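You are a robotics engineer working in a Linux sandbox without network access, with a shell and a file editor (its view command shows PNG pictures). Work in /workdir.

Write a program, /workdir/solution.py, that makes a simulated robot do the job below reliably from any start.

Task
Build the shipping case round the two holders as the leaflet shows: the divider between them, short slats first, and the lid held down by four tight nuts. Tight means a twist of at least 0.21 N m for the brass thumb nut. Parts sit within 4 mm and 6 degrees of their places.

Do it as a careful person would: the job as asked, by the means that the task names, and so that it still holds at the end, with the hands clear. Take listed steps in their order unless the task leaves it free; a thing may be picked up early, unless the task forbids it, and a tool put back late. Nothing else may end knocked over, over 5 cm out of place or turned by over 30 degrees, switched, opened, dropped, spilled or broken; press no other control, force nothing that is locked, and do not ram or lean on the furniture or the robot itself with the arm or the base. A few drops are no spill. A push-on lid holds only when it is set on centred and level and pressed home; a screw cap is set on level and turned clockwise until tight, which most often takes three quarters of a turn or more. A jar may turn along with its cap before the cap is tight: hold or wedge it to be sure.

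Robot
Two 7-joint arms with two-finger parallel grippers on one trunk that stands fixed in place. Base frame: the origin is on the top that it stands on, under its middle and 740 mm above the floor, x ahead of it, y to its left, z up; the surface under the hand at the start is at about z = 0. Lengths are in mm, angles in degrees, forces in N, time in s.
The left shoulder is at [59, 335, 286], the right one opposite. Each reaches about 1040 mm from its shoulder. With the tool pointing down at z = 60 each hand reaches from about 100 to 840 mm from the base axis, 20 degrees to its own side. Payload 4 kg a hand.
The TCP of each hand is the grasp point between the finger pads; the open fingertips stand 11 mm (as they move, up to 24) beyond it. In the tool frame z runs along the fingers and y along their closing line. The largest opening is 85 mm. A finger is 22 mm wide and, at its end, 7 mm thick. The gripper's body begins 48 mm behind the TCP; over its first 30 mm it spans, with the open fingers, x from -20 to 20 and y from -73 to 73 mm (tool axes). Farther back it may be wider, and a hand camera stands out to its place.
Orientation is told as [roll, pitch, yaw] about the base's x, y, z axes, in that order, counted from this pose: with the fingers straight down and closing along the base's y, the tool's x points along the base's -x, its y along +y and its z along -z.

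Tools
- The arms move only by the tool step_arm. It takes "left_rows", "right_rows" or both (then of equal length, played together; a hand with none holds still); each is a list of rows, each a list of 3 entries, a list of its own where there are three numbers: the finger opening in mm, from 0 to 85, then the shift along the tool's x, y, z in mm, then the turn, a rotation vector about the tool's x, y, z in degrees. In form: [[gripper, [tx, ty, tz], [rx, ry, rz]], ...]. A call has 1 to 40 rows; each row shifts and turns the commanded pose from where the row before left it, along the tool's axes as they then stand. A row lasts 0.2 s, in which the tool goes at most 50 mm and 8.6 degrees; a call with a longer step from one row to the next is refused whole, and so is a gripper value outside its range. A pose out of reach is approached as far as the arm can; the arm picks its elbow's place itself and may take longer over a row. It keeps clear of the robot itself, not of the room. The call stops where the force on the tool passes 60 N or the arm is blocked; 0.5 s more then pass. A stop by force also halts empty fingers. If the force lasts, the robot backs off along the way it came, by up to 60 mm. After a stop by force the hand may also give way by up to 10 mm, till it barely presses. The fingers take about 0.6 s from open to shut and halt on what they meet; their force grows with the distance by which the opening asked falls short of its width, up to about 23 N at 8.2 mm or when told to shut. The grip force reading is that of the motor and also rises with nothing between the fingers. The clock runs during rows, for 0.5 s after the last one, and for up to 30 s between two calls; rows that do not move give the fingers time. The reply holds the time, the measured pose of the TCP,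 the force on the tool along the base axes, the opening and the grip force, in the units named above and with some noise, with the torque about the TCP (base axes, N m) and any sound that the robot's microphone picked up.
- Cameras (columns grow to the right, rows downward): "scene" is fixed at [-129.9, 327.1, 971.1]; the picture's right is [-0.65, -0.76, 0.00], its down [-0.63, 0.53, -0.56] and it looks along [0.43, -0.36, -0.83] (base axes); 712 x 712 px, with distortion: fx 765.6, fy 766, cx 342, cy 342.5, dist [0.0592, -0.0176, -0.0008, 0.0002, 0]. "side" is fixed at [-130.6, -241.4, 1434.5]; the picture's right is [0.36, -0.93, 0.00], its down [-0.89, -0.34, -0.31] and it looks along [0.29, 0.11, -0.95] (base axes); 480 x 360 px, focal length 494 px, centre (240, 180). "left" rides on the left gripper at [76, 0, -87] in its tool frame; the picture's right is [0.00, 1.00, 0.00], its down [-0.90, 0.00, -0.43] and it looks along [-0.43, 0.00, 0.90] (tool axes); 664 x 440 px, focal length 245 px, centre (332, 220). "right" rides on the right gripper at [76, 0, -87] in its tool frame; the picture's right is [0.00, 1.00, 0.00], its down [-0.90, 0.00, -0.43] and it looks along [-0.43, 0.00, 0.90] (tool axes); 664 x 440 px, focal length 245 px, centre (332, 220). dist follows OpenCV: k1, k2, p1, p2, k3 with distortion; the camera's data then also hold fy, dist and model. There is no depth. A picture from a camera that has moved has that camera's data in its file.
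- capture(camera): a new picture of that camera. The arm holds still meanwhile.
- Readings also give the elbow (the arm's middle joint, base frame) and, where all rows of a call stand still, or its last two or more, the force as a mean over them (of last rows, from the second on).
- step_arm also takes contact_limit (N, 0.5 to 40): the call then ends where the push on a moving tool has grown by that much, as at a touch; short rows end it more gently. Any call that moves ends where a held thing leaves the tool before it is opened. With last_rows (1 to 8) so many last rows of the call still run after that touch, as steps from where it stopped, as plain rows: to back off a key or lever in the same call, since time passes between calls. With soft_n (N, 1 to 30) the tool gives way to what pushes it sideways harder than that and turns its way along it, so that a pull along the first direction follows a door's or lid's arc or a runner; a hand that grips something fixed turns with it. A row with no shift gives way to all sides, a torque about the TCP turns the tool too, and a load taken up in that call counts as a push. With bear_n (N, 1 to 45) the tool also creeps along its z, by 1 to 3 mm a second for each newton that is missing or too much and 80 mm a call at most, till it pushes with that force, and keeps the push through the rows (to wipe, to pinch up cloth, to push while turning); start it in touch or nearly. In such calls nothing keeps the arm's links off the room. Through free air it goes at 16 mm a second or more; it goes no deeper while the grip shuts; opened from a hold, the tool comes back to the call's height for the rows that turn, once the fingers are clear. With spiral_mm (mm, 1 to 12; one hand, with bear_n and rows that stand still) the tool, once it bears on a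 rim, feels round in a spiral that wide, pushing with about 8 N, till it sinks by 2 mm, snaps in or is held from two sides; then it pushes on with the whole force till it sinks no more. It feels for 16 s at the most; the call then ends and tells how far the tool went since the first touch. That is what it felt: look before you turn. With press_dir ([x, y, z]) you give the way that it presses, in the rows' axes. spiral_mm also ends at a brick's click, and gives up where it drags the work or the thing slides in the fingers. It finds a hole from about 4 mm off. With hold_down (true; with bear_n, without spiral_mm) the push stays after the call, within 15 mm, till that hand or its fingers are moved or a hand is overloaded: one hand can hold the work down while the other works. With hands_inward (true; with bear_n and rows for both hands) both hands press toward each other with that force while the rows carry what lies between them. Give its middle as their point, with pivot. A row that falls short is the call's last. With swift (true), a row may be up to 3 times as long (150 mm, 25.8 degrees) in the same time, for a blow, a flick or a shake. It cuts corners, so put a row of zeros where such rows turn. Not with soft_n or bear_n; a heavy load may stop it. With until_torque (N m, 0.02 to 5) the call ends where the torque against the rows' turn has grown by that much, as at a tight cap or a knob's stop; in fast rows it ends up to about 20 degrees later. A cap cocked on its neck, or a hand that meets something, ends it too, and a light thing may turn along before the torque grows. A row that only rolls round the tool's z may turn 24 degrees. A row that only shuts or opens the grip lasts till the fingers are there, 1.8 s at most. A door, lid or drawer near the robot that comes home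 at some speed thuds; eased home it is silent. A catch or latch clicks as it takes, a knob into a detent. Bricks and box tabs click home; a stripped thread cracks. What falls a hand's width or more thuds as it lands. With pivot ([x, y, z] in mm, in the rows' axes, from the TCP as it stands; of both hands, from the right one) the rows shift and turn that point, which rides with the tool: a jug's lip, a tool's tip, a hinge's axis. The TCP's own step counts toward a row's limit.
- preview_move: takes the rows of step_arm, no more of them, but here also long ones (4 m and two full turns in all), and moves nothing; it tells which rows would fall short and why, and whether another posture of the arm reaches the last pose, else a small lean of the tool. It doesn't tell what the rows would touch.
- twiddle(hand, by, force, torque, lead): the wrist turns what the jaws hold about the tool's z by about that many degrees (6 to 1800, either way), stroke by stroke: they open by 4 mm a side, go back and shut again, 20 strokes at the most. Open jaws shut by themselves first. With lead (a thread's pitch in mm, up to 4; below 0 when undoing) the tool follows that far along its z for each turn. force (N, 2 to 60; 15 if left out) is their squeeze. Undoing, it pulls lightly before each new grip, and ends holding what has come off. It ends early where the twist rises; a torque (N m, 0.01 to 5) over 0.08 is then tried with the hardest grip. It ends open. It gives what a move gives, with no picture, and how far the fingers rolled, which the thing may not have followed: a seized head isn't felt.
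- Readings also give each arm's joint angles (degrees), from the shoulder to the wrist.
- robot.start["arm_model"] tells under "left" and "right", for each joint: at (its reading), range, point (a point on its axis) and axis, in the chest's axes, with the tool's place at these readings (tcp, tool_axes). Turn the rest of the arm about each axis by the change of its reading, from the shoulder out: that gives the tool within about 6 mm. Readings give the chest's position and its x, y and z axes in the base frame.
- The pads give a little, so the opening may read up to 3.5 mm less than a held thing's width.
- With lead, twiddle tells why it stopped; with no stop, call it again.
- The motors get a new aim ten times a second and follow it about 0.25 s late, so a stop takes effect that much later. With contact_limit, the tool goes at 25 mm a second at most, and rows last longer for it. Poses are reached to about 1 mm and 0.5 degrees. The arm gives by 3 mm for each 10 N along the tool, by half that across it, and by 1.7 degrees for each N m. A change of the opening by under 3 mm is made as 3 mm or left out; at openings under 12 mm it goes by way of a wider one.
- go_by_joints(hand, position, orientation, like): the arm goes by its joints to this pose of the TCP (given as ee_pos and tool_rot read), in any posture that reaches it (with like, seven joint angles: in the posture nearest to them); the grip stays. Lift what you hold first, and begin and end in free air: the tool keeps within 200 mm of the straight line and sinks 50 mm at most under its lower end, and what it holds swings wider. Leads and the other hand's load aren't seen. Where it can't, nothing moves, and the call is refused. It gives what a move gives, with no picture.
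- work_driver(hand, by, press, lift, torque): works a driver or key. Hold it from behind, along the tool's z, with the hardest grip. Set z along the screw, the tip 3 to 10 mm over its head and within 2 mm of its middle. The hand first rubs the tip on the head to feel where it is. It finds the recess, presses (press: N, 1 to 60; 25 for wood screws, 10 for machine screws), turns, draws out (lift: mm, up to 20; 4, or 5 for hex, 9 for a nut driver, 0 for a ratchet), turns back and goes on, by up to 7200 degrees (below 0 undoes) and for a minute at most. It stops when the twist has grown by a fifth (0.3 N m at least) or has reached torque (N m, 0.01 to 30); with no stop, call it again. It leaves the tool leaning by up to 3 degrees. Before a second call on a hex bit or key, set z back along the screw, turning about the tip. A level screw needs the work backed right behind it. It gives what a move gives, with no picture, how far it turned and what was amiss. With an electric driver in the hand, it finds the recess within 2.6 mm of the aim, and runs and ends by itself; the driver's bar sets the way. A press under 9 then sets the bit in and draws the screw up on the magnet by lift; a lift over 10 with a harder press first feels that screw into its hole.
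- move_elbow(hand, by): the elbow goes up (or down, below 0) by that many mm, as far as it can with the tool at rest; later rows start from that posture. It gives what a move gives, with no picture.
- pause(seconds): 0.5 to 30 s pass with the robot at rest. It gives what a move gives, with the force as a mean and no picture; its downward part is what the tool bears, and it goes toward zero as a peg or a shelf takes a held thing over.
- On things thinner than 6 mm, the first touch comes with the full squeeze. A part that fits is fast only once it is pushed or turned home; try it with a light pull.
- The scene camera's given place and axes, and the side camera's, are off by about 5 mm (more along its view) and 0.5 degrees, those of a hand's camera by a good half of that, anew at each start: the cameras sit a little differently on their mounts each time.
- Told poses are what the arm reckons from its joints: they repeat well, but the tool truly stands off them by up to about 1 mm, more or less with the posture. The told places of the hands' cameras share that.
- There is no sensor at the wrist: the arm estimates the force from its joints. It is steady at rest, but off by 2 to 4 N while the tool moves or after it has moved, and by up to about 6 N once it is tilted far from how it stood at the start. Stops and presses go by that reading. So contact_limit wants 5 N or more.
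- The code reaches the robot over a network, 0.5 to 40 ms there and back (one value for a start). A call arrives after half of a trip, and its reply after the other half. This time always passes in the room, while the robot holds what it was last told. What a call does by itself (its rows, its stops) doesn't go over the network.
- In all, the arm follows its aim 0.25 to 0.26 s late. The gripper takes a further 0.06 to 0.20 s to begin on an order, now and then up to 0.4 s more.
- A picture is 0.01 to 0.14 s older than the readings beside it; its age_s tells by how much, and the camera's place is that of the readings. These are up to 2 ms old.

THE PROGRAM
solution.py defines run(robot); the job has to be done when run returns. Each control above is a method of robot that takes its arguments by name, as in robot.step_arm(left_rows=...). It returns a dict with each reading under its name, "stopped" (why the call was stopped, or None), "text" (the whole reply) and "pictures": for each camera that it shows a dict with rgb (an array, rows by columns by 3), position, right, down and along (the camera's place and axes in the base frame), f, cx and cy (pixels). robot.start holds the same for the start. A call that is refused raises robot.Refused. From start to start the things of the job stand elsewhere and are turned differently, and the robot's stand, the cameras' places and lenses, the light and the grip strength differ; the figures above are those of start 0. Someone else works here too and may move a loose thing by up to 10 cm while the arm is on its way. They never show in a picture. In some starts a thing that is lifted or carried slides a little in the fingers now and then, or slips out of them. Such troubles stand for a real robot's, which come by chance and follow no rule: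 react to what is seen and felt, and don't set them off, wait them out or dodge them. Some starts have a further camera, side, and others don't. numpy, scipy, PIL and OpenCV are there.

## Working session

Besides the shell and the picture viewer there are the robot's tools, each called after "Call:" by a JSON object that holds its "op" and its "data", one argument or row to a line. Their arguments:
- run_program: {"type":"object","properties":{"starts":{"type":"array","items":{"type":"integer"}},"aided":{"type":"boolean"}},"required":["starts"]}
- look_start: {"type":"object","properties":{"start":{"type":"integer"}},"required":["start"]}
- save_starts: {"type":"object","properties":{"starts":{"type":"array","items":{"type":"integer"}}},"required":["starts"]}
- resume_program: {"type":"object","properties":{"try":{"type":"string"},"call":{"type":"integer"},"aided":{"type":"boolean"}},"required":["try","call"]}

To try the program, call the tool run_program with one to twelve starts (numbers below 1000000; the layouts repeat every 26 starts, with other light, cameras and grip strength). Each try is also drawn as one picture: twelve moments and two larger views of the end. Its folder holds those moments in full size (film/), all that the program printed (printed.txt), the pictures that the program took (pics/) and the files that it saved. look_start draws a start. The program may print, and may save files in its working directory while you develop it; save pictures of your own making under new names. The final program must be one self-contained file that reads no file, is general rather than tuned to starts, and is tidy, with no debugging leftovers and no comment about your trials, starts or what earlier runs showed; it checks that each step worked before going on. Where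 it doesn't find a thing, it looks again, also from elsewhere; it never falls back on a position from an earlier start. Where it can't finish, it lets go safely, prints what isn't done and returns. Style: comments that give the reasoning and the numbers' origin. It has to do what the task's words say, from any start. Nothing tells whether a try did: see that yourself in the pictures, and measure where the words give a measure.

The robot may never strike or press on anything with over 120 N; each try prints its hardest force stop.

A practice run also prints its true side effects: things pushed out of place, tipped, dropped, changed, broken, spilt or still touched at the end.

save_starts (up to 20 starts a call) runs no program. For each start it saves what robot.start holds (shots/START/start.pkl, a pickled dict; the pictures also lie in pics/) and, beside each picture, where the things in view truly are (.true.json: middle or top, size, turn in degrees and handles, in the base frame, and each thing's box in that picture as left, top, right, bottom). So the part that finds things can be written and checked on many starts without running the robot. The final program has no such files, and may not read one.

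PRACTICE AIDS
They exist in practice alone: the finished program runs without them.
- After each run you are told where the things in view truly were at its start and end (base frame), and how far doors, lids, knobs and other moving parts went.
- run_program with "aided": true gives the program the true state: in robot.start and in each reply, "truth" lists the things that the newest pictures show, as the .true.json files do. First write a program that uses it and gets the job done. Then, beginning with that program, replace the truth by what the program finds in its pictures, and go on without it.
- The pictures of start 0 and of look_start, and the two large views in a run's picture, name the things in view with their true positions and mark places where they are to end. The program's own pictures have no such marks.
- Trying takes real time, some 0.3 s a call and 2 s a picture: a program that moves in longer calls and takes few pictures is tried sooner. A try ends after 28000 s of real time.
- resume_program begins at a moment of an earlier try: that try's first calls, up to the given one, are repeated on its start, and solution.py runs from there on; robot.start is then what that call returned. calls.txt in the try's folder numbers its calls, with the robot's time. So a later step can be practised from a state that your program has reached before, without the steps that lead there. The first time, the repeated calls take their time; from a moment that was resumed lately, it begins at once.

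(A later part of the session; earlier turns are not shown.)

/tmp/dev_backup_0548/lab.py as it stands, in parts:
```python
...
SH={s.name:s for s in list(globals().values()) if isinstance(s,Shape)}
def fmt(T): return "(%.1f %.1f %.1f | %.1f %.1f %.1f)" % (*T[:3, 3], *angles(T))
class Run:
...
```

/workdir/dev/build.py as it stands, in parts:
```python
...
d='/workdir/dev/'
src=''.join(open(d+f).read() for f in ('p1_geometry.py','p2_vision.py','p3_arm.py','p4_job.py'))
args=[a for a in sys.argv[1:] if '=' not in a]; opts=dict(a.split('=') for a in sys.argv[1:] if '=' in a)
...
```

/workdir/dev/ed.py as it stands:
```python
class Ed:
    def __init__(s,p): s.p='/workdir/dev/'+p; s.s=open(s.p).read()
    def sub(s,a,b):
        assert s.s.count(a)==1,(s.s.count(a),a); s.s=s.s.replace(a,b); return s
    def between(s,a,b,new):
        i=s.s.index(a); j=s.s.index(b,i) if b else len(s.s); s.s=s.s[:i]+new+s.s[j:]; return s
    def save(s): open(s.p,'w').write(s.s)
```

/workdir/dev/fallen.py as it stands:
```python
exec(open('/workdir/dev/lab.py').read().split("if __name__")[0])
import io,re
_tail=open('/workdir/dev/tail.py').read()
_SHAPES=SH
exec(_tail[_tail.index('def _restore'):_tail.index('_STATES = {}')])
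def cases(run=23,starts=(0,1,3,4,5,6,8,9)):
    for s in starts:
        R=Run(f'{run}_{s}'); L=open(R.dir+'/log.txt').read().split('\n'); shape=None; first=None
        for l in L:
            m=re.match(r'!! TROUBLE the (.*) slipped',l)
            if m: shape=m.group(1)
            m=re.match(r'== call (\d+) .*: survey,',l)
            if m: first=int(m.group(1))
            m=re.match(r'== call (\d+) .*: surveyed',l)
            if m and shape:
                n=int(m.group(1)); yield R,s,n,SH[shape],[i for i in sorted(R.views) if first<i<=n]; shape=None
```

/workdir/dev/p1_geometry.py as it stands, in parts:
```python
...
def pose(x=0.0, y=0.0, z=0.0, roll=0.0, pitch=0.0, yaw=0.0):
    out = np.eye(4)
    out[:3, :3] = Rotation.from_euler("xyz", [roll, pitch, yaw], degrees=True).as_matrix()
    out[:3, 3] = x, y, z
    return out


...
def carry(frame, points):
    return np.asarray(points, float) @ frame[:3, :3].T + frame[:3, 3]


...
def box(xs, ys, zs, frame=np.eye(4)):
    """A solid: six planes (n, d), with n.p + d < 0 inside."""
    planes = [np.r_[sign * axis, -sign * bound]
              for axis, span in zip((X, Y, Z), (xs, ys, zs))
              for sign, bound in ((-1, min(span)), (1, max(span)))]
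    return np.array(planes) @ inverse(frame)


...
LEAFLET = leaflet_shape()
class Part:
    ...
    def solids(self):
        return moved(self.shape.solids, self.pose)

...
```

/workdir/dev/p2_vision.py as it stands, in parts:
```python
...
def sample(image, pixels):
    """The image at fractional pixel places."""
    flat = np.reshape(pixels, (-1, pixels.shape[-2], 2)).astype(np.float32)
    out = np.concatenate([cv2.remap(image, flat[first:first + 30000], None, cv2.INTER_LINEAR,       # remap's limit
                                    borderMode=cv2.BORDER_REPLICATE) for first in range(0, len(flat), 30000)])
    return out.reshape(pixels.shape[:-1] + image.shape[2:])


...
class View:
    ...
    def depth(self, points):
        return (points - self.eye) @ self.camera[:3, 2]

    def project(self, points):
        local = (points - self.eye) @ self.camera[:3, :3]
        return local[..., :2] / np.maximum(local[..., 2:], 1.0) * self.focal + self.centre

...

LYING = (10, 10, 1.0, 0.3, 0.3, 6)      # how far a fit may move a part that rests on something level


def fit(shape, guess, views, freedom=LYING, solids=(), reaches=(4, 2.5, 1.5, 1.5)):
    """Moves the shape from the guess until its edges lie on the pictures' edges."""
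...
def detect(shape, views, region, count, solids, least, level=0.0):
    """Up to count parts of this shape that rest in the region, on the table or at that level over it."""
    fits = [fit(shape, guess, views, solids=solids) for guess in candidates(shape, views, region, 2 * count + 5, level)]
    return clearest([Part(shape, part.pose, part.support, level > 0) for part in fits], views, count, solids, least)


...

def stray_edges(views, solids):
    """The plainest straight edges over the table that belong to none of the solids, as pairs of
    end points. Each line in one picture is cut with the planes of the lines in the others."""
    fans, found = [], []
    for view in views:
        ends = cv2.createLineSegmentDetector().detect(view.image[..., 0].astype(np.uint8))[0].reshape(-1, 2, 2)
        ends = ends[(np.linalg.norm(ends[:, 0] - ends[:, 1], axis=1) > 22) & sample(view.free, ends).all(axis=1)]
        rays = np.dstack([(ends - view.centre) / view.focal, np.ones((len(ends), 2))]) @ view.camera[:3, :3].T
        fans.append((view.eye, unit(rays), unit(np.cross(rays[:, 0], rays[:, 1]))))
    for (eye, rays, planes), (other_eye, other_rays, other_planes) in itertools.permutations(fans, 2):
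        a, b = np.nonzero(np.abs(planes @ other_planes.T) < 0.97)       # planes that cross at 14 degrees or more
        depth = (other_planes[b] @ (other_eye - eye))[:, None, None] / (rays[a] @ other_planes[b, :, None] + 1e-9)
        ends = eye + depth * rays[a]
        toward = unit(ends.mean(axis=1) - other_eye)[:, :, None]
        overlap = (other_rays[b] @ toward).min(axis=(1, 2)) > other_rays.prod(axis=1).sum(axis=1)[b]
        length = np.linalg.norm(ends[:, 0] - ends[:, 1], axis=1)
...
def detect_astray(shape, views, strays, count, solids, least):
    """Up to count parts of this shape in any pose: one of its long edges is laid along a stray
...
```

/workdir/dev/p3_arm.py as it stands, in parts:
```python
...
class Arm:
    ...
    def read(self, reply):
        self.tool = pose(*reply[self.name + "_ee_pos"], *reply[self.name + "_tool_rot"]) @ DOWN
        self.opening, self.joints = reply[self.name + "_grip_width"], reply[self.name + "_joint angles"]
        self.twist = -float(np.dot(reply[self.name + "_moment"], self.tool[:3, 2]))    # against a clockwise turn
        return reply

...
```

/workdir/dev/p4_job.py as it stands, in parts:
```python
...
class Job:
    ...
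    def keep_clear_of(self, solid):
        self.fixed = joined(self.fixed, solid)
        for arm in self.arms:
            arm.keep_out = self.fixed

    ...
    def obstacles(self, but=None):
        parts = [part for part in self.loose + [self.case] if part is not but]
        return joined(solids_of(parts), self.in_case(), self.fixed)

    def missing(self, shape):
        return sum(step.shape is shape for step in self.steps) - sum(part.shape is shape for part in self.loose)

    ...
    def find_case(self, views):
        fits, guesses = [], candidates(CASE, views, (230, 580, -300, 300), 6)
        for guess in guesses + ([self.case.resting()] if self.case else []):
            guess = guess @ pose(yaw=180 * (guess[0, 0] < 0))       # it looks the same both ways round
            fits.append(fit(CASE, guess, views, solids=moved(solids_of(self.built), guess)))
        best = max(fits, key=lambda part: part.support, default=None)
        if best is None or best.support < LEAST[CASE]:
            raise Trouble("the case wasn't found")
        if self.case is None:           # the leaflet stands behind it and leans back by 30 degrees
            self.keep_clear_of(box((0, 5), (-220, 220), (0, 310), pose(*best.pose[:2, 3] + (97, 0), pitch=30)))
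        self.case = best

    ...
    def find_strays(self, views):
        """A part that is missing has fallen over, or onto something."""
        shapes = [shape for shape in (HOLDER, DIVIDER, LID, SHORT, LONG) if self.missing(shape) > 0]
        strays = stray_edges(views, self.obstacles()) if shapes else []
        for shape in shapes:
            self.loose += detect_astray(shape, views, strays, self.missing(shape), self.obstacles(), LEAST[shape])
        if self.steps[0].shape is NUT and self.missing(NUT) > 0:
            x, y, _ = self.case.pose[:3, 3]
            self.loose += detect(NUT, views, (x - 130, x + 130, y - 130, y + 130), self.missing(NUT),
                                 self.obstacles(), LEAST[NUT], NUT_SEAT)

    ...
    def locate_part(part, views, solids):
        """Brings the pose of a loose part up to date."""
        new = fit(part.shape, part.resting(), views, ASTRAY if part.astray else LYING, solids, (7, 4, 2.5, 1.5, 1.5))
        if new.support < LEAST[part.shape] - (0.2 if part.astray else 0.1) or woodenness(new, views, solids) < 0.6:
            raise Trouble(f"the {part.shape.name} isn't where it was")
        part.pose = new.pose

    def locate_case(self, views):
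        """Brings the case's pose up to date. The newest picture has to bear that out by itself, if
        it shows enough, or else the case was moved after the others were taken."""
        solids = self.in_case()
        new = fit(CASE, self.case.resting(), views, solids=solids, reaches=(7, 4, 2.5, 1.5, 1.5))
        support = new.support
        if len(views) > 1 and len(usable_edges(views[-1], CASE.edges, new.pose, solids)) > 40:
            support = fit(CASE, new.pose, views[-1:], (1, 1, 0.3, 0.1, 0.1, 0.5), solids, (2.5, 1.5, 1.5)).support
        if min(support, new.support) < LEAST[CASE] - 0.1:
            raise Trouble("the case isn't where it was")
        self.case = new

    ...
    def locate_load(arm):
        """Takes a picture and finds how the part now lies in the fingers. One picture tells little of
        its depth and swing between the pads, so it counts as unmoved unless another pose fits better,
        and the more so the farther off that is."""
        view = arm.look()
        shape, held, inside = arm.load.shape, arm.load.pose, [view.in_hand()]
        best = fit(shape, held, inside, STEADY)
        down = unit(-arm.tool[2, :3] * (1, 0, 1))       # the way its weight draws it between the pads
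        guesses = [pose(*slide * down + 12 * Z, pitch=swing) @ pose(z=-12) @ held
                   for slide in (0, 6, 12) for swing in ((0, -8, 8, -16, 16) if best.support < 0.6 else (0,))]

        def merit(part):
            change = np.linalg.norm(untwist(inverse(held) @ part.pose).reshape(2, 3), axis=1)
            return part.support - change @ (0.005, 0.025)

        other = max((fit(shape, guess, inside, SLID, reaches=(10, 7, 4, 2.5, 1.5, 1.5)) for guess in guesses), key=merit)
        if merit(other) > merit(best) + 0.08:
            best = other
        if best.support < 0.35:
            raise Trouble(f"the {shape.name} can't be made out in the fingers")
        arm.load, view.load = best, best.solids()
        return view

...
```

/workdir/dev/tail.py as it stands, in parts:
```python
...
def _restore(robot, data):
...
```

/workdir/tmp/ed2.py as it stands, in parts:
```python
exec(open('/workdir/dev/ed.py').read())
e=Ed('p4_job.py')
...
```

```bash
cd /workdir && python3 - <<'EOF'
exec(open('/workdir/dev/ed.py').read())
e=Ed('p4_job.py')
e.sub('''        if self.case is None:           # the leaflet stands behind it and leans back by 30 degrees
            self.keep_clear_of(box((0, 5), (-220, 220), (0, 310), pose(*best.pose[:2, 3] + (97, 0), pitch=30)))
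''','''        if self.case is None:           # the leaflet stands behind it, a little to a side, and leans back
            fits = [fit(LEAFLET, pose(*best.pose[:2, 3] + (94, aside), pitch=30), views, (6, 6, 0.1, 0.1, 0.5, 1),
                        best.solids(), FAR) for aside in range(-80, 81, 8)]
            self.keep_clear_of(max(fits, key=lambda part: part.support).solids())
''')
e.s=e.s.replace("reaches=(7, 4, 2.5, 1.5, 1.5)","reaches=FAR").replace("solids, (7, 4, 2.5, 1.5, 1.5))","solids, FAR)").replace("reaches=(10, 7, 4, 2.5, 1.5, 1.5)","reaches=(10, *FAR)")
e.sub("stray_edges(views, self.obstacles())","stray_edges(views, self.loose, self.obstacles())")
e.save()
e=Ed('p2_vision.py')
e.sub('''# how far a fit may move a part that rests on something level
''','''# how far a fit may move a part that rests on something level
FAR = (7, 4, 2.5, 1.5, 1.5)             # the pixels searched in each round of a fit that starts some mm off
''')
e.sub('''def stray_edges(views, solids):
    """The plainest straight edges over the table that belong to none of the solids, as pairs of
    end points. Each line in one picture is cut with the planes of the lines in the others."""
    fans, found = [], []
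    for view in views:
        ends = cv2.createLineSegmentDetector().detect(view.image[..., 0].astype(np.uint8))[0].reshape(-1, 2, 2)
        ends = ends[(np.linalg.norm(ends[:, 0] - ends[:, 1], axis=1) > 22) & sample(view.free, ends).all(axis=1)]
''','''def stray_lines(view, parts):
    """The picture's straight lines that are no edges of the gripper or of these parts, as pairs of pixels."""
    free = view.free.copy()
    for part in parts:
        places, along = part.shape.edges[:, :3], part.shape.edges[:, 3:6]
        strokes = carry(part.pose, np.stack([places - 5 * along, places + 5 * along], axis=1))
        cv2.polylines(free, np.round(view.project(strokes[view.depth(strokes[:, 0]) > 50])).astype(np.int32), False, 0, 2)
    ends = cv2.createLineSegmentDetector().detect(view.image[..., 0].astype(np.uint8))[0].reshape(-1, 2, 2)
    clear = sample(free, np.linspace(ends[:, 0], ends[:, 1], 10, axis=1)).mean(axis=1) > 0.3
    return ends[clear & (np.linalg.norm(ends[:, 0] - ends[:, 1], axis=1) > 22) & sample(view.free, ends).all(axis=1)]


def stray_edges(views, parts, solids):
    """The plainest straight edges over the table that belong to none of the parts and solids, as pairs
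    of end points. Each line in one picture is cut with the planes of the lines in the others."""
    fans, found = [], []
    for view in views:
        ends = stray_lines(view, parts)
''').save()
EOF
cat > dev/t10.py <<'EOF'
# recall of the stray finder on the drop scenes
exec(open('/workdir/dev/fallen.py').read())
def scenes():
    for R,s,n,shape,ids in cases(): yield R,n,shape,ids
    for name in ('24_0','24_1','24_4','24_5'):
        R=Run(name); shape=None; first=None
        for l in open(R.dir+'/log.txt'):
            m=re.match(r'!! TROUBLE the (.*) slipped',l)
            if m: shape=m.group(1); first=None
            m=re.match(r'== call (\d+) .*: (survey|put_in|end)',l)
            if m and shape:
                n=int(m.group(1))
                if first is None: first=n
                else: yield R,n,SH[shape],[i for i in sorted(R.views) if first<i<=n]; shape=None
def leaflet(R,job):
    N=sorted(R.states)[1]; j=_restore(None,R.states[N]); views=[R.view(i) for i in sorted(R.views) if i<=N]
    j.case=None; j.fixed=j.fixed[:-1]; j.find_case(views); job.fixed[4]=j.fixed[-1]
if __name__=='__main__':
  want=[int(a) for a in sys.argv[1:]]
  for k,(R,n,shape,ids) in enumerate(scenes()):
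    if want and k not in want: continue
    job=_restore(None,R.states[n]); views=[R.view(i) for i in ids]; leaflet(R,job)
    for p in job.loose+job.built+[job.case]: p.astray=getattr(p,'astray',False)
    job.loose=[p for p in job.loose if not p.astray]
    if job.missing(shape)<=0: print(k,'not missing'); continue
    t=time.time(); S=stray_edges(views,job.loose,job.obstacles()); t1=time.time()
    F=detect_astray(shape,views,S,job.missing(shape),job.obstacles(),.4)
    print(k,R.dir[-10:],shape.name,job.missing(shape),'%.1f %.1fs'%(t1-t,time.time()-t1),*['%s s%.2f;'%(fmt(p.pose),p.support) for p in F],flush=True)
EOF
(OMP_NUM_THREADS=1 python3 dev/t10.py $(seq 0 2 60) > tmp/a.txt 2>&1 &); OMP_NUM_THREADS=1 python3 dev/t10.py $(seq 1 2 60) > tmp/b.txt 2>&1; sleep 20; cat tmp/a.txt tmp/b.txt | sort -n
```

```text
0 023_start0 holder 1 1.1 13.7s (430.0 -336.7 32.4 | 82.4 3.6 -139.8) s0.73;
1 023_start0 holder 2 1.1 14.2s (397.9 -137.6 105.4 | -81.4 -26.8 -178.2) s0.72;
2 023_start0 short slat 1 0.9 3.0s (258.6 -305.0 8.3 | 88.3 0.1 -1.2) s0.77;
3 023_start0 long slat 1 0.6 3.3s (277.5 473.7 8.6 | -88.9 -0.0 -148.9) s0.91;
4 023_start0 long slat 1 0.7 3.3s (277.6 473.3 8.8 | -88.2 0.1 -148.9) s0.86;
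5 023_start1 holder 1 1.1 13.3s (379.6 -78.7 46.8 | 91.9 -1.0 12.7) s0.87;
6 023_start1 holder 2 1.0 14.0s (422.2 -359.0 37.6 | 82.4 11.4 -11.3) s0.82; (379.7 -78.8 46.7 | 91.8 -1.1 12.7) s0.73;
7 023_start1 short slat 1 1.0 2.9s (253.9 -240.5 9.1 | -89.6 0.2 176.2) s0.96;
8 not missing
9 023_start1 long slat 1 1.1 3.3s (425.7 201.8 27.7 | -81.0 4.7 -144.9) s0.94;
10 not missing
11 023_start3 long slat 1 1.4 4.3s (296.9 179.1 8.4 | 88.3 -0.0 -176.9) s0.88;
12 023_start3 short slat 1 1.7 3.7s (404.2 -134.6 10.1 | -11.4 -0.0 1.7) s0.86;
13 023_start3 long slat 1 1.0 3.9s (297.3 178.8 8.6 | -89.1 0.1 3.1) s0.91;
14 023_start4 holder 1 1.3 19.1s (403.4 -229.6 27.9 | 64.8 1.0 -178.0) s0.71;
15 023_start4 short slat 2 1.8 6.8s (236.7 -311.3 8.7 | 89.2 0.5 178.7) s0.88; (195.1 -495.7 2.0 | -0.3 0.9 168.0) s0.69;
16 023_start4 short slat 1 1.5 4.4s (237.0 -311.4 9.1 | 88.8 0.2 178.7) s0.86;
17 023_start4 long slat 1 1.7 6.8s (298.6 186.9 8.3 | 88.4 0.1 178.1) s0.89;
18 023_start5 holder 1 1.3 25.3s (529.7 -380.3 36.1 | 8.3 85.0 58.4) s0.84;
19 023_start5 short slat 1 1.5 3.8s (204.9 -78.7 16.2 | 88.7 0.0 21.3) s0.91;
20 023_start5 long slat 1 1.9 6.4s (300.2 132.4 8.6 | -88.8 -0.1 -6.2) s0.87;
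21 023_start5 short slat 2 2.6 6.9s (286.5 -138.1 8.7 | -89.3 0.2 158.8) s0.97; (201.9 -68.8 16.1 | -89.2 -0.0 -160.5) s0.93;
22 023_start5 long slat 2 1.7 4.5s (386.0 117.6 26.5 | -89.4 -2.7 70.4) s0.95; (300.3 132.3 8.2 | -89.1 -0.1 -6.2) s0.80;
23 023_start6 holder 1 1.1 16.2s (301.9 -56.8 49.1 | 67.1 -59.0 175.7) s0.64;
24 not missing
25 023_start6 long slat 1 2.1 4.8s (469.0 36.2 20.5 | 89.4 -0.0 -82.9) s0.92;
26 023_start6 short slat 1 1.3 5.8s (232.6 -223.4 9.1 | -89.6 -0.3 176.6) s0.93;
27 023_start6 long slat 1 1.9 5.9s (468.4 36.0 20.0 | -89.3 -0.2 96.8) s0.93;
28 023_start8 holder 1 1.2 17.3s (442.6 -222.6 36.3 | 30.5 -35.6 176.5) s0.45;
29 023_start8 holder 2 0.8 17.7s (574.7 -434.0 35.7 | 0.7 -85.8 109.1) s0.71;
30 not missing
31 023_start8 long slat 1 2.0 5.5s (465.6 -10.4 133.6 | 0.7 -4.0 -90.8) s0.90;
32 023_start8 short slat 1 1.1 3.5s (201.8 -235.3 9.1 | -89.6 0.1 160.5) s0.97;
33 023_start8 long slat 2 1.7 8.1s (306.6 222.1 8.3 | 88.0 -0.2 -179.5) s0.91; (306.8 241.0 45.0 | 76.2 -0.2 -179.5) s0.41;
34 023_start9 holder 1 1.0 16.9s (417.5 -118.0 16.9 | 33.2 0.1 146.2) s0.78;
35 023_start9 long slat 1 1.6 4.0s (359.3 149.8 93.7 | 89.4 48.2 90.4) s0.88;
36 023_start9 short slat 1 1.2 3.1s (407.4 -10.2 127.0 | -0.3 4.4 -179.4) s0.82;
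37 023_start9 long slat 2 1.4 5.2s (398.7 211.7 24.9 | 2.2 12.1 99.9) s0.89; (359.8 152.0 93.0 | -89.4 -47.6 -89.2) s0.80;
38 024_start0 holder 1 1.3 18.2s (427.8 -340.1 32.6 | 82.6 3.7 -136.8) s0.71;
39 024_start0 short slat 1 1.6 3.5s
40 024_start0 short slat 2 1.6 8.3s (204.5 -465.1 9.0 | 89.9 0.3 -174.2) s0.94; (206.7 -445.6 13.1 | -32.0 0.1 -174.2) s0.43;
41 not missing
42 024_start1 holder 1 1.5 18.0s
43 024_start1 short slat 1 1.9 6.9s (221.1 -129.3 8.6 | 89.1 -0.3 -14.2) s0.88;
44 not missing
45 024_start4 holder 1 1.8 22.5s (411.9 -235.7 29.3 | 66.9 3.0 -171.8) s0.73;
46 024_start4 short slat 1 1.9 3.5s (329.7 -267.1 8.9 | 89.1 -0.0 155.2) s0.87;
47 024_start4 long slat 1 1.4 4.2s (292.6 102.1 8.5 | -88.4 -0.1 -4.3) s0.93;
48 not missing
49 024_start5 holder 1 1.3 14.8s (541.7 -373.0 36.0 | -4.1 -85.0 -120.5) s0.85;
```

```bash
cd /workdir && ls dev runs | head -100 && wc -l dev/p*.py solution.py && cat dev/p1_geometry.py
```

```text
dev:
base.py
build.py
cal1.py
cal2.py
dropper.py
e1.py
e2.py
e3.py
e4.py
ed.py
fallen.py
geo.py
he0.pkl
lab.py
ld0.py
lg
meas.py
meas2.py
mont.py
new1.py
nonuts.py
p1_geometry.py
p2_vision.py
p3_arm.py
p4_job.py
t1.py
t10.py
t2.py
t3.py
t4.py
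t5.py
t6.py
t7.py
t8.py
t9.py
tail.py

runs:
003_start0
004_start0
005_start0
006_start0
007_start0
008_start0
009_start0
010_start0
011_start0
012_start0
013_start0
014_start0
015_start0
016_start0
017_start1
017_start2
017_start3
017_start4
017_start5
017_start6
018_start1
018_start8
019_start3
019_start6
019_start8
019_start9
020_start10
020_start11
020_start12
020_start13
020_start14
020_start15
020_start16
020_start7
021_start0
021_start1
021_start2
021_start4
022_start2
022_start28
022_start33
022_start7
023_start0
023_start1
023_start3
023_start4
023_start5
023_start6
023_start8
023_start9
024_start0
024_start1
024_start4
024_start5
   362 dev/p1_geometry.py
   388 dev/p2_vision.py
   215 dev/p3_arm.py
   666 dev/p4_job.py
  1796 solution.py
  3427 total
"""Builds the shipping case: divider, two holders, twelve slats, lid and four thumb nuts.

All seeing is done with the hand cameras. Their mounts are calibrated first; after that every
part is found by laying its known edges over the pictures, on the table before it is gripped
and again in the fingers before it is set down. Lengths are in mm, angles in degrees; a pose
is a 4 x 4 matrix.
"""
import collections
import copy
import functools
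import itertools

import cv2
import numpy as np
from scipy import ndimage
from scipy.spatial.transform import Rotation

# Sizes of the parts, triangulated from close pictures. The case's frame lies on the table
# under the middle of its floor, with x along the short side and y along the long one.
ROD_X, ROD_Y, ROD_TOP, ROD_RADIUS = 62.0, 103.0, 199.0, 4.0
PLATE_X, PLATE_Y = 77.0, 118.0          # half sizes of the floor and of the lid
FLOOR_TOP, RAIL_TOP, BLOCK_TOP = 12.0, 34.0, 36.0
SLAT_WIDTH, SLAT_HEIGHT, HOLE_RADIUS = 18.0, 27.0, 5.1
LID_THICKNESS, HANDLE_TOP = 8.0, 34.0
LID_SEAT = FLOOR_TOP + 6 * SLAT_HEIGHT
NUT_RADIUS, NUT_HEIGHT, THREAD_PITCH = 13.0, 15.0, 1.25
NUT_SEAT = LID_SEAT + LID_THICKNESS
THREAD_TOP = 190.0                      # a nut slides over the rod's plain tip down to here
HOLDER_Y = 47.0                         # middles of the blocks that the holders go over
HOLDER_HEIGHT, HOLDER_TAPER = 158.0, 3.8
DIVIDER_HEIGHT, STAND_BOTTOM = 140.0, 6.0
RODS = [np.array([sx * ROD_X, sy * ROD_Y]) for sy in (-1, 1) for sx in (1, -1)]

X, Y, Z = np.eye(3)
GRAZING = 0.06                          # the sine of the flattest angle at which a face still shows


# ---------------------------------------------------------------- poses and solids

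def pose(x=0.0, y=0.0, z=0.0, roll=0.0, pitch=0.0, yaw=0.0):
    out = np.eye(4)
    out[:3, :3] = Rotation.from_euler("xyz", [roll, pitch, yaw], degrees=True).as_matrix()
    out[:3, 3] = x, y, z
    return out


def twist(step):
    """The pose of a shift and a rotation vector."""
    out = pose(*step[:3])
    out[:3, :3] = Rotation.from_rotvec(step[3:], degrees=True).as_matrix()
    return out


def untwist(frame):
    return np.r_[frame[:3, 3], Rotation.from_matrix(frame[:3, :3]).as_rotvec(degrees=True)]


def angles(frame):
    """Roll, pitch and yaw of a pose."""
    return Rotation.from_matrix(frame[:3, :3]).as_euler("xyz", degrees=True)


def shifted(frame, shift):
    """The pose moved along the base's axes."""
    return pose(*shift) @ frame


def inverse(frame):
    return np.linalg.inv(frame)


def carry(frame, points):
    return np.asarray(points, float) @ frame[:3, :3].T + frame[:3, 3]


def unit(vectors):
    vectors = np.asarray(vectors, float)
    return vectors / (np.linalg.norm(vectors, axis=-1, keepdims=True) + 1e-12)


def apart(a, b):
    """Level distance between two poses."""
    return float(np.linalg.norm(a[:2, 3] - b[:2, 3]))


def differ(a, b):
    """Whether two poses are more than 4 mm or 4 degrees apart."""
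    return np.abs(untwist(inverse(a) @ b)).max() > 4


def box(xs, ys, zs, frame=np.eye(4)):
    """A solid: six planes (n, d), with n.p + d < 0 inside."""
    planes = [np.r_[sign * axis, -sign * bound]
              for axis, span in zip((X, Y, Z), (xs, ys, zs))
              for sign, bound in ((-1, min(span)), (1, max(span)))]
    return np.array(planes) @ inverse(frame)


def moved(solids, frame):
    return np.reshape(solids, (-1, 6, 4)) @ inverse(frame)


def clearance(points, solids):
    """How far the points stay outside the solids (never more than the true distance)."""
    if len(solids) == 0:
        return np.inf
    depth = solids[:, :, :3] @ np.reshape(points, (-1, 3)).T + solids[:, :, 3:]
    return float(depth.max(axis=1).min())


def hidden(points, eye, solids, margin=1.0):
    """For each point: does the sight line from the eye pass through a solid before it?"""
    if len(solids) == 0:
        return np.zeros(len(points), bool)
    at_eye = (solids[:, :, :3] @ eye + solids[:, :, 3] - margin)[:, :, None]
    slope = solids[:, :, :3] @ (points - eye).T
    cut = -at_eye / np.where(np.abs(slope) < 1e-9, 1e-9, slope)
    enter = np.where(slope < 0, cut, 0.0).max(axis=1)
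    leave = np.where(slope >= 0, cut, np.inf).min(axis=1)
    before = 1.0 - 4.0 / np.linalg.norm(points - eye, axis=1)
    return (enter < np.minimum(leave, before)).any(axis=0)


# ---------------------------------------------------------------- the gripper's shape

def finger_joint(opening):
    """(y, z) in the tool frame of the pin that carries a finger. It swings on a 57.5 mm link,
    which gives the stated 11 to 24 mm by which the tips stand beyond the TCP."""
    y = 7.5 + opening / 2
    return y, -77.5 + np.sqrt(57.5 ** 2 - (y - 13.2) ** 2)


def tip_reach(opening):
    return finger_joint(opening)[1] + 44.5


def gripper_pieces(opening):
    """The gripper as boxes (x span, y span, z span, frame) in the tool frame."""
    y, z = finger_joint(opening)
    crank = np.radians(33.3) - np.arcsin((y - 13.2) / 57.5)
    elbow = (30.6 + 31.7 * np.cos(crank), -83.5 + 31.7 * np.sin(crank))
    links = [((13.2, -77.5), (y, z), 19.5, 6.0), (elbow, (y + 18, z - 6.5), 13.5, 6.0),
             ((y + 18, z - 6.5), (y, z), 11.0, 6.0), ((y + 3, z), (y - 2, z + 26), 11.0, 5.0)]
    pieces = []
    for side in (pose(), pose(yaw=180)):
        pieces.append(((-11, 11), (opening / 2, opening / 2 + 7), (z + 5, z + 44.5), side))
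        for (y0, z0), (y1, z1), half_x, half in links:
            along = pose(0, y0, z0, roll=np.degrees(np.arctan2(y0 - y1, z1 - z0)))
            length = np.hypot(y1 - y0, z1 - z0)
            pieces.append(((-half_x, half_x), (-half, half), (-half, length + 2), side @ along))
    pieces.append(((-38, 38), (-38, 38), (-150, -64), pose()))      # the palm
    return pieces


CAMERA_AND_WRIST = [((58, 96), (-22, 22), (-115, -78), pose()), ((-48, 85), (-48, 48), (-260, -135), pose())]


@functools.cache
def hand_solids(opening):
    return np.array([box(*piece) for piece in gripper_pieces(opening) + CAMERA_AND_WRIST])


@functools.cache
def hand_points(opening):
    """Points all over the hand, for testing how near it comes to things."""
    clouds = []
    for *spans, frame in gripper_pieces(opening) + CAMERA_AND_WRIST:
        ticks = [np.linspace(a, b, int(np.clip(abs(b - a) // 9 + 2, 3, 6))) for a, b in spans]
        clouds.append(carry(frame, list(itertools.product(*ticks))))
    return np.vstack(clouds)


# ---------------------------------------------------------------- the parts' shapes

def edge(a, b, faces, count=None, drop=(0, 0, 0), radius=0.0):
    """Sample points of a straight edge, as rows of: point, direction, the normals of the two
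    faces that meet there, the way across the second face, and a radius for the flank of a rod.
    The edge shows where either normal reaches GRAZING toward the eye; so a shortened normal
    asks for a squarer view of its face."""
    a, b = np.array(a, float), np.array(b, float)
    length = np.linalg.norm(b - a)
    count = count or int(np.clip(length // 6, 2, 30))
    inset = min(0.3, 3.0 / length)
    return [np.r_[a + (b - a) * t, unit(b - a), faces[0], faces[1], drop, radius]
            for t in np.linspace(inset, 1 - inset, count)]


def ring(x, y, z, radius, count=16, normal=Z):
    """The rim of a hole, or of a disc, in a face that looks up."""
    turns = np.linspace(0, 2 * np.pi, count, endpoint=False)
    return [np.r_[x + radius * c, y + radius * s, z, -s, c, 0, normal, normal, 0, 0, 0, 0]
            for c, s in zip(np.cos(turns), np.sin(turns))]


def placed(rows, frame):
    return [np.r_[carry(frame, row[:3]), np.ravel(row[3:15].reshape(4, 3) @ frame[:3, :3].T), row[15]] for row in rows]


def top_face(xs, ys, z, height, ends=None):
    """The four upper edges of a block."""
    down = (0, 0, -height)
    rows = []
    for x, out in zip(sorted(xs), (-X, X)):
        rows += edge((x, ys[0], z), (x, ys[1], z), (Z, out), ends, down)
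    for y, out in zip(sorted(ys), (-Y, Y)):
        rows += edge((xs[0], y, z), (xs[1], y, z), (Z, out), None, down)
    return rows


class Shape:
    """A kind of part. Its origin is the middle of its underside and the fingers close along its y.

    groups: sets of edges, each of which has to show; solids: the room it fills; inner: points on
    its material; feet: the points that have to find their seat; width: what the fingers span;
    rest: the origin's height on the table; period: the turn after which it looks the same.

    For a part that has fallen, spines: one of each kind of its long edges; holds: frames at which
    the fingers can close along y, each with the width there; flip: how it can be turned over
    and still be the same."""

    def __init__(self, name, groups, solids=(), inner=(), feet=(), width=0.0, rest=0.0, period=180,
                 spines=(), holds=(), flip=np.eye(4)):
        self.name, self.width, self.rest, self.period = name, width, rest, period
        self.edges = np.array([np.r_[row, k] for k, rows in enumerate(groups) for row in rows])
        self.solids, self.inner, self.feet = np.array(solids), np.array(inner, float), np.array(feet, float)
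        self.spines, self.holds, self.flip = np.array(spines, float), holds, flip


def slat_shape(name, span):
    """The holes lie at x = +-span, 15 mm from the ends. A face's outline counts where the face is
    seen at 14 degrees or more, its holes from 42 degrees on."""
    x, y, z = span + 15, SLAT_WIDTH / 2, SLAT_HEIGHT / 2
    flanks, ends, holes = [], {-1: [], 1: []}, {-1: [], 1: []}
    for roll, side in itertools.product((0, 90, 180, 270), (-1, 1)):
        face, (half, out) = pose(z=z, roll=roll), (z, y) if roll % 180 else (y, z)
        flanks += placed(edge((-x, side * half, out), (x, side * half, out), (Z / 4, side * Y / 20),
                              None, -2 * out * Z), face)
        ends[side] += placed(edge((side * x, -half, out), (side * x, half, out), (Z / 4, side * X / 20),
                                  4, -2 * out * Z), face)
        if roll % 180 == 0:
            holes[side] += placed(ring(side * span, 0, out, HOLE_RADIUS, 12, Z / 11), face)
    holds = [(pose(along, 0, z, roll=roll), width) for along in np.linspace(-span, span, int(span // 10) + 1)
             for roll, width in ((0, SLAT_WIDTH), (90, SLAT_HEIGHT))]
    return Shape(name, [flanks, *ends.values(), *holes.values()], [box((-x, x), (-y, y), (0, 2 * z))],
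                 [(along, 0, z) for along in np.linspace(12 - span, span - 12, 9)], [(span, 0, 0), (-span, 0, 0)],
                 SLAT_WIDTH, spines=[((-x, y, 0), (x, y, 0))], holds=holds, flip=pose(z=2 * z, roll=180))


def lid_shape():
    """The long side and the handle run along x."""
    xs, ys, top = (-PLATE_Y, PLATE_Y), (-PLATE_X, PLATE_X), LID_THICKNESS
    groups = [top_face(xs, ys, top, top), [row for y, x in RODS for row in ring(x, y, top, HOLE_RADIUS, 20)]]
    solids = [box(xs, ys, (0, top)), box((-50, 50), (-9, 9), (top, HANDLE_TOP))]
    return Shape("lid", groups, solids, [(x, y, top) for x in (-85, 85) for y in (-66, 0, 66)],
                 [(x, y, 0) for y, x in RODS], 18.0, spines=[[(x, y, top) for x in xs] for y in ys],
                 holds=[(pose(x, 0, HANDLE_TOP - 12), 18.0) for x in (-38, 38)])


def case_shape():
    floor, rods = top_face((-PLATE_X, PLATE_X), (-PLATE_Y, PLATE_Y), FLOOR_TOP, FLOOR_TOP), []
    solids = [box((-PLATE_X, PLATE_X), (-PLATE_Y, PLATE_Y), (0, FLOOR_TOP))]
    for y in (-12.0, -5.8, 5.8, 12.0):      # the rails beside the divider's slot
        floor += edge((-40, y, RAIL_TOP), (40, y, RAIL_TOP), (Z, Z), 8)
    for x, y in RODS:
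        for side in (-1, 1):            # the tips are sampled densely: under the lid nothing else shows
            rods += edge((x, y, 30), (x, y, NUT_SEAT), (Z, Z), 28, radius=side * ROD_RADIUS)
            rods += edge((x, y, NUT_SEAT + 3), (x, y, ROD_TOP), (Z, Z), 6, radius=side * ROD_RADIUS)
        rods += ring(x, y, ROD_TOP, ROD_RADIUS - 1, 12)
        solids.append(box((x - 4, x + 4), (y - 4, y + 4), (0, ROD_TOP)))
    return Shape("case", [floor, rods], solids, [(x, y, FLOOR_TOP) for x in (-55, 55) for y in (-70, 0, 70)])


def holder_shape():
    """An open tube of four 7 mm boards with notched ends; it widens upward. The wide boards face y."""
    def on_wide(x, z, depth=0.0):
        return x, 29.9 + 0.065 * z - depth, z

    def on_narrow(y, z, depth=0.0):
        return 33.4 + 0.0886 * z - depth, y, z

    wide_top = [(-47.7, 157.7), (-41.5, 157.7), (-26.9, 144.6), (26.9, 144.6), (41.5, 157.7), (47.7, 157.7)]
    narrow_top = [(-28.4, 156.5), (-17.3, 146.5), (17.3, 146.5), (28.4, 156.5)]
    wide_foot = [(-29, 0), (-16.3, 13.2), (16.3, 13.2), (29, 0)]
    narrow_foot = [(-19, 4), (-9.5, 14), (9.5, 14), (19, 4)]
    groups, solids, inner = [], [], []
    for turn in (pose(), pose(yaw=180)):
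        wide, narrow, end = carry(turn, unit([(0, 1, -0.065), (1, 0, -0.089), (-1, 0, -0.081)]))
        lines = [([on_board(*point, depth) for point in top], (Z, Z if depth else out)) for depth in (0, 6.8)
                 for on_board, top, out in ((on_wide, wide_top, wide), (on_narrow, narrow_top, narrow))]
        lines += [([on_wide(-35, 0), on_wide(*wide_top[0])], (wide, end)),
                  ([on_wide(35, 0), on_wide(*wide_top[-1])], (wide, narrow)),
                  ([on_wide(*point) for point in wide_foot], (wide, wide)),
                  ([on_narrow(*point) for point in narrow_foot], (narrow, narrow))]
        groups.append([row for line, faces in lines for a, b in itertools.pairwise(carry(turn, line))
                       for row in edge(a, b, faces, int(min(np.linalg.norm(b - a) // 5 + 1, 12)))])
        inner += list(carry(turn, [on_wide(x, 144.6, 3.4) for x in (-20, 20)] + [on_narrow(y, 146.5, 3.4) for y in (-10, 10)]))
        for low, high, half in ((0, 75, 38), (75, 145, 44)):
            solids.append(box((-half, half), (-7, 0), (low, high), turn @ pose(y=29.9, roll=-HOLDER_TAPER)))
            solids.append(box((-7, 0), (6 - half, half - 6), (low, high), turn @ pose(x=33.4, pitch=5)))
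        solids += [box((34 * x, 48 * x), (25, 40), (144, HOLDER_HEIGHT), turn) for x in (-1, 1)]
    # It can be taken round the outside where it is narrow enough, clear of the hand holes at half height.
    holds = [(pose(z=z), 2 * on_wide(0, z)[1]) for z in (25, 40, 55, 120)]
    holds += [(pose(z=z, yaw=90), 2 * on_narrow(0, z)[0]) for z in (25, 40, 55)]
    return Shape("holder", groups, solids, inner, [(x, y, 0) for x in (-27, 27) for y in (-22, 22)], 7.5, holds=holds,
                 spines=[(on_wide(-35, 0), on_wide(*wide_top[0])), (on_wide(35, 0), on_wide(*wide_top[-1]))])


def divider_shape():
    top = DIVIDER_HEIGHT
    edges = top_face((-50, 50), (-3, 3), top, top, ends=2)
    for sx, sy in itertools.product((-1, 1), repeat=2):
        edges += edge((50 * sx, 3 * sy, 30), (50 * sx, 3 * sy, top), (sx * X, sy * Y), 10)
    return Shape("divider", [edges], [box((-50, 50), (-3, 3), (0, top))],
                 [(x, 0, z) for x in (-42, 0, 42) for z in (60, 100, top)],
                 [(-40, 0, 0), (40, 0, 0)], 6.0, rest=STAND_BOTTOM, spines=[((50, 3, 0), (50, 3, top))],
                 holds=[(pose(x, 0, z), 6.0) for x in (-38, 0, 38) for z in (12, 70, top - 12)],
                 flip=pose(z=top, roll=180))


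def nut_shape():
    groups = [ring(0, 0, NUT_HEIGHT, NUT_RADIUS, 32), ring(0, 0, NUT_HEIGHT, 4.1, 16)]
    return Shape("nut", groups, [box((-12, 12), (-12, 12), (0, NUT_HEIGHT))],
                 [row[:3] for row in ring(0, 0, NUT_HEIGHT, 8.5, 6)], [(0, 0, 0)], 2 * NUT_RADIUS, period=0)


def leaflet_shape():
    """An A3 sheet on a board that faces -x: its sides and its foot, and the printed frame 10 mm inside."""
    edges = [row for y, z in ((210, 0), (200, 10)) for a, b in itertools.pairwise([(-y, 290), (-y, z), (y, z), (y, 290)])
             for row in edge((0, *a), (0, *b), (-X, -X))]
    return Shape("leaflet", [edges], [box((-1, 5), (-214, 214), (-5, 310))])


SHORT, LONG = slat_shape("short slat", ROD_X), slat_shape("long slat", ROD_Y)
LID, CASE, HOLDER, DIVIDER, NUT = lid_shape(), case_shape(), holder_shape(), divider_shape(), nut_shape()
LEAFLET = leaflet_shape()


class Part:
    """A shape at a pose. support is the share of its edges that the pictures bore out; it is astray
    if it doesn't stand on the table as it was laid out."""

    def __init__(self, shape, frame, support=1.0, astray=False):
        self.shape, self.pose, self.support, self.astray = shape, frame, support, astray

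    def solids(self):
        return moved(self.shape.solids, self.pose)

    def resting(self):
        """Its pose set flat on the table, if that is how it stands, so that a fit's small errors
        don't add up from look to look."""
        x, y, _ = carry(self.pose, self.shape.edges[:, :3].mean(axis=0) * Z)
        return self.pose if self.astray else pose(x, y, self.shape.rest, yaw=angles(self.pose)[2])


def joined(*solids):
    return np.concatenate([np.zeros((0, 6, 4))] + [np.reshape(some, (-1, 6, 4)) for some in solids])


def solids_of(parts):
    return joined(*(part.solids() for part in parts))
```

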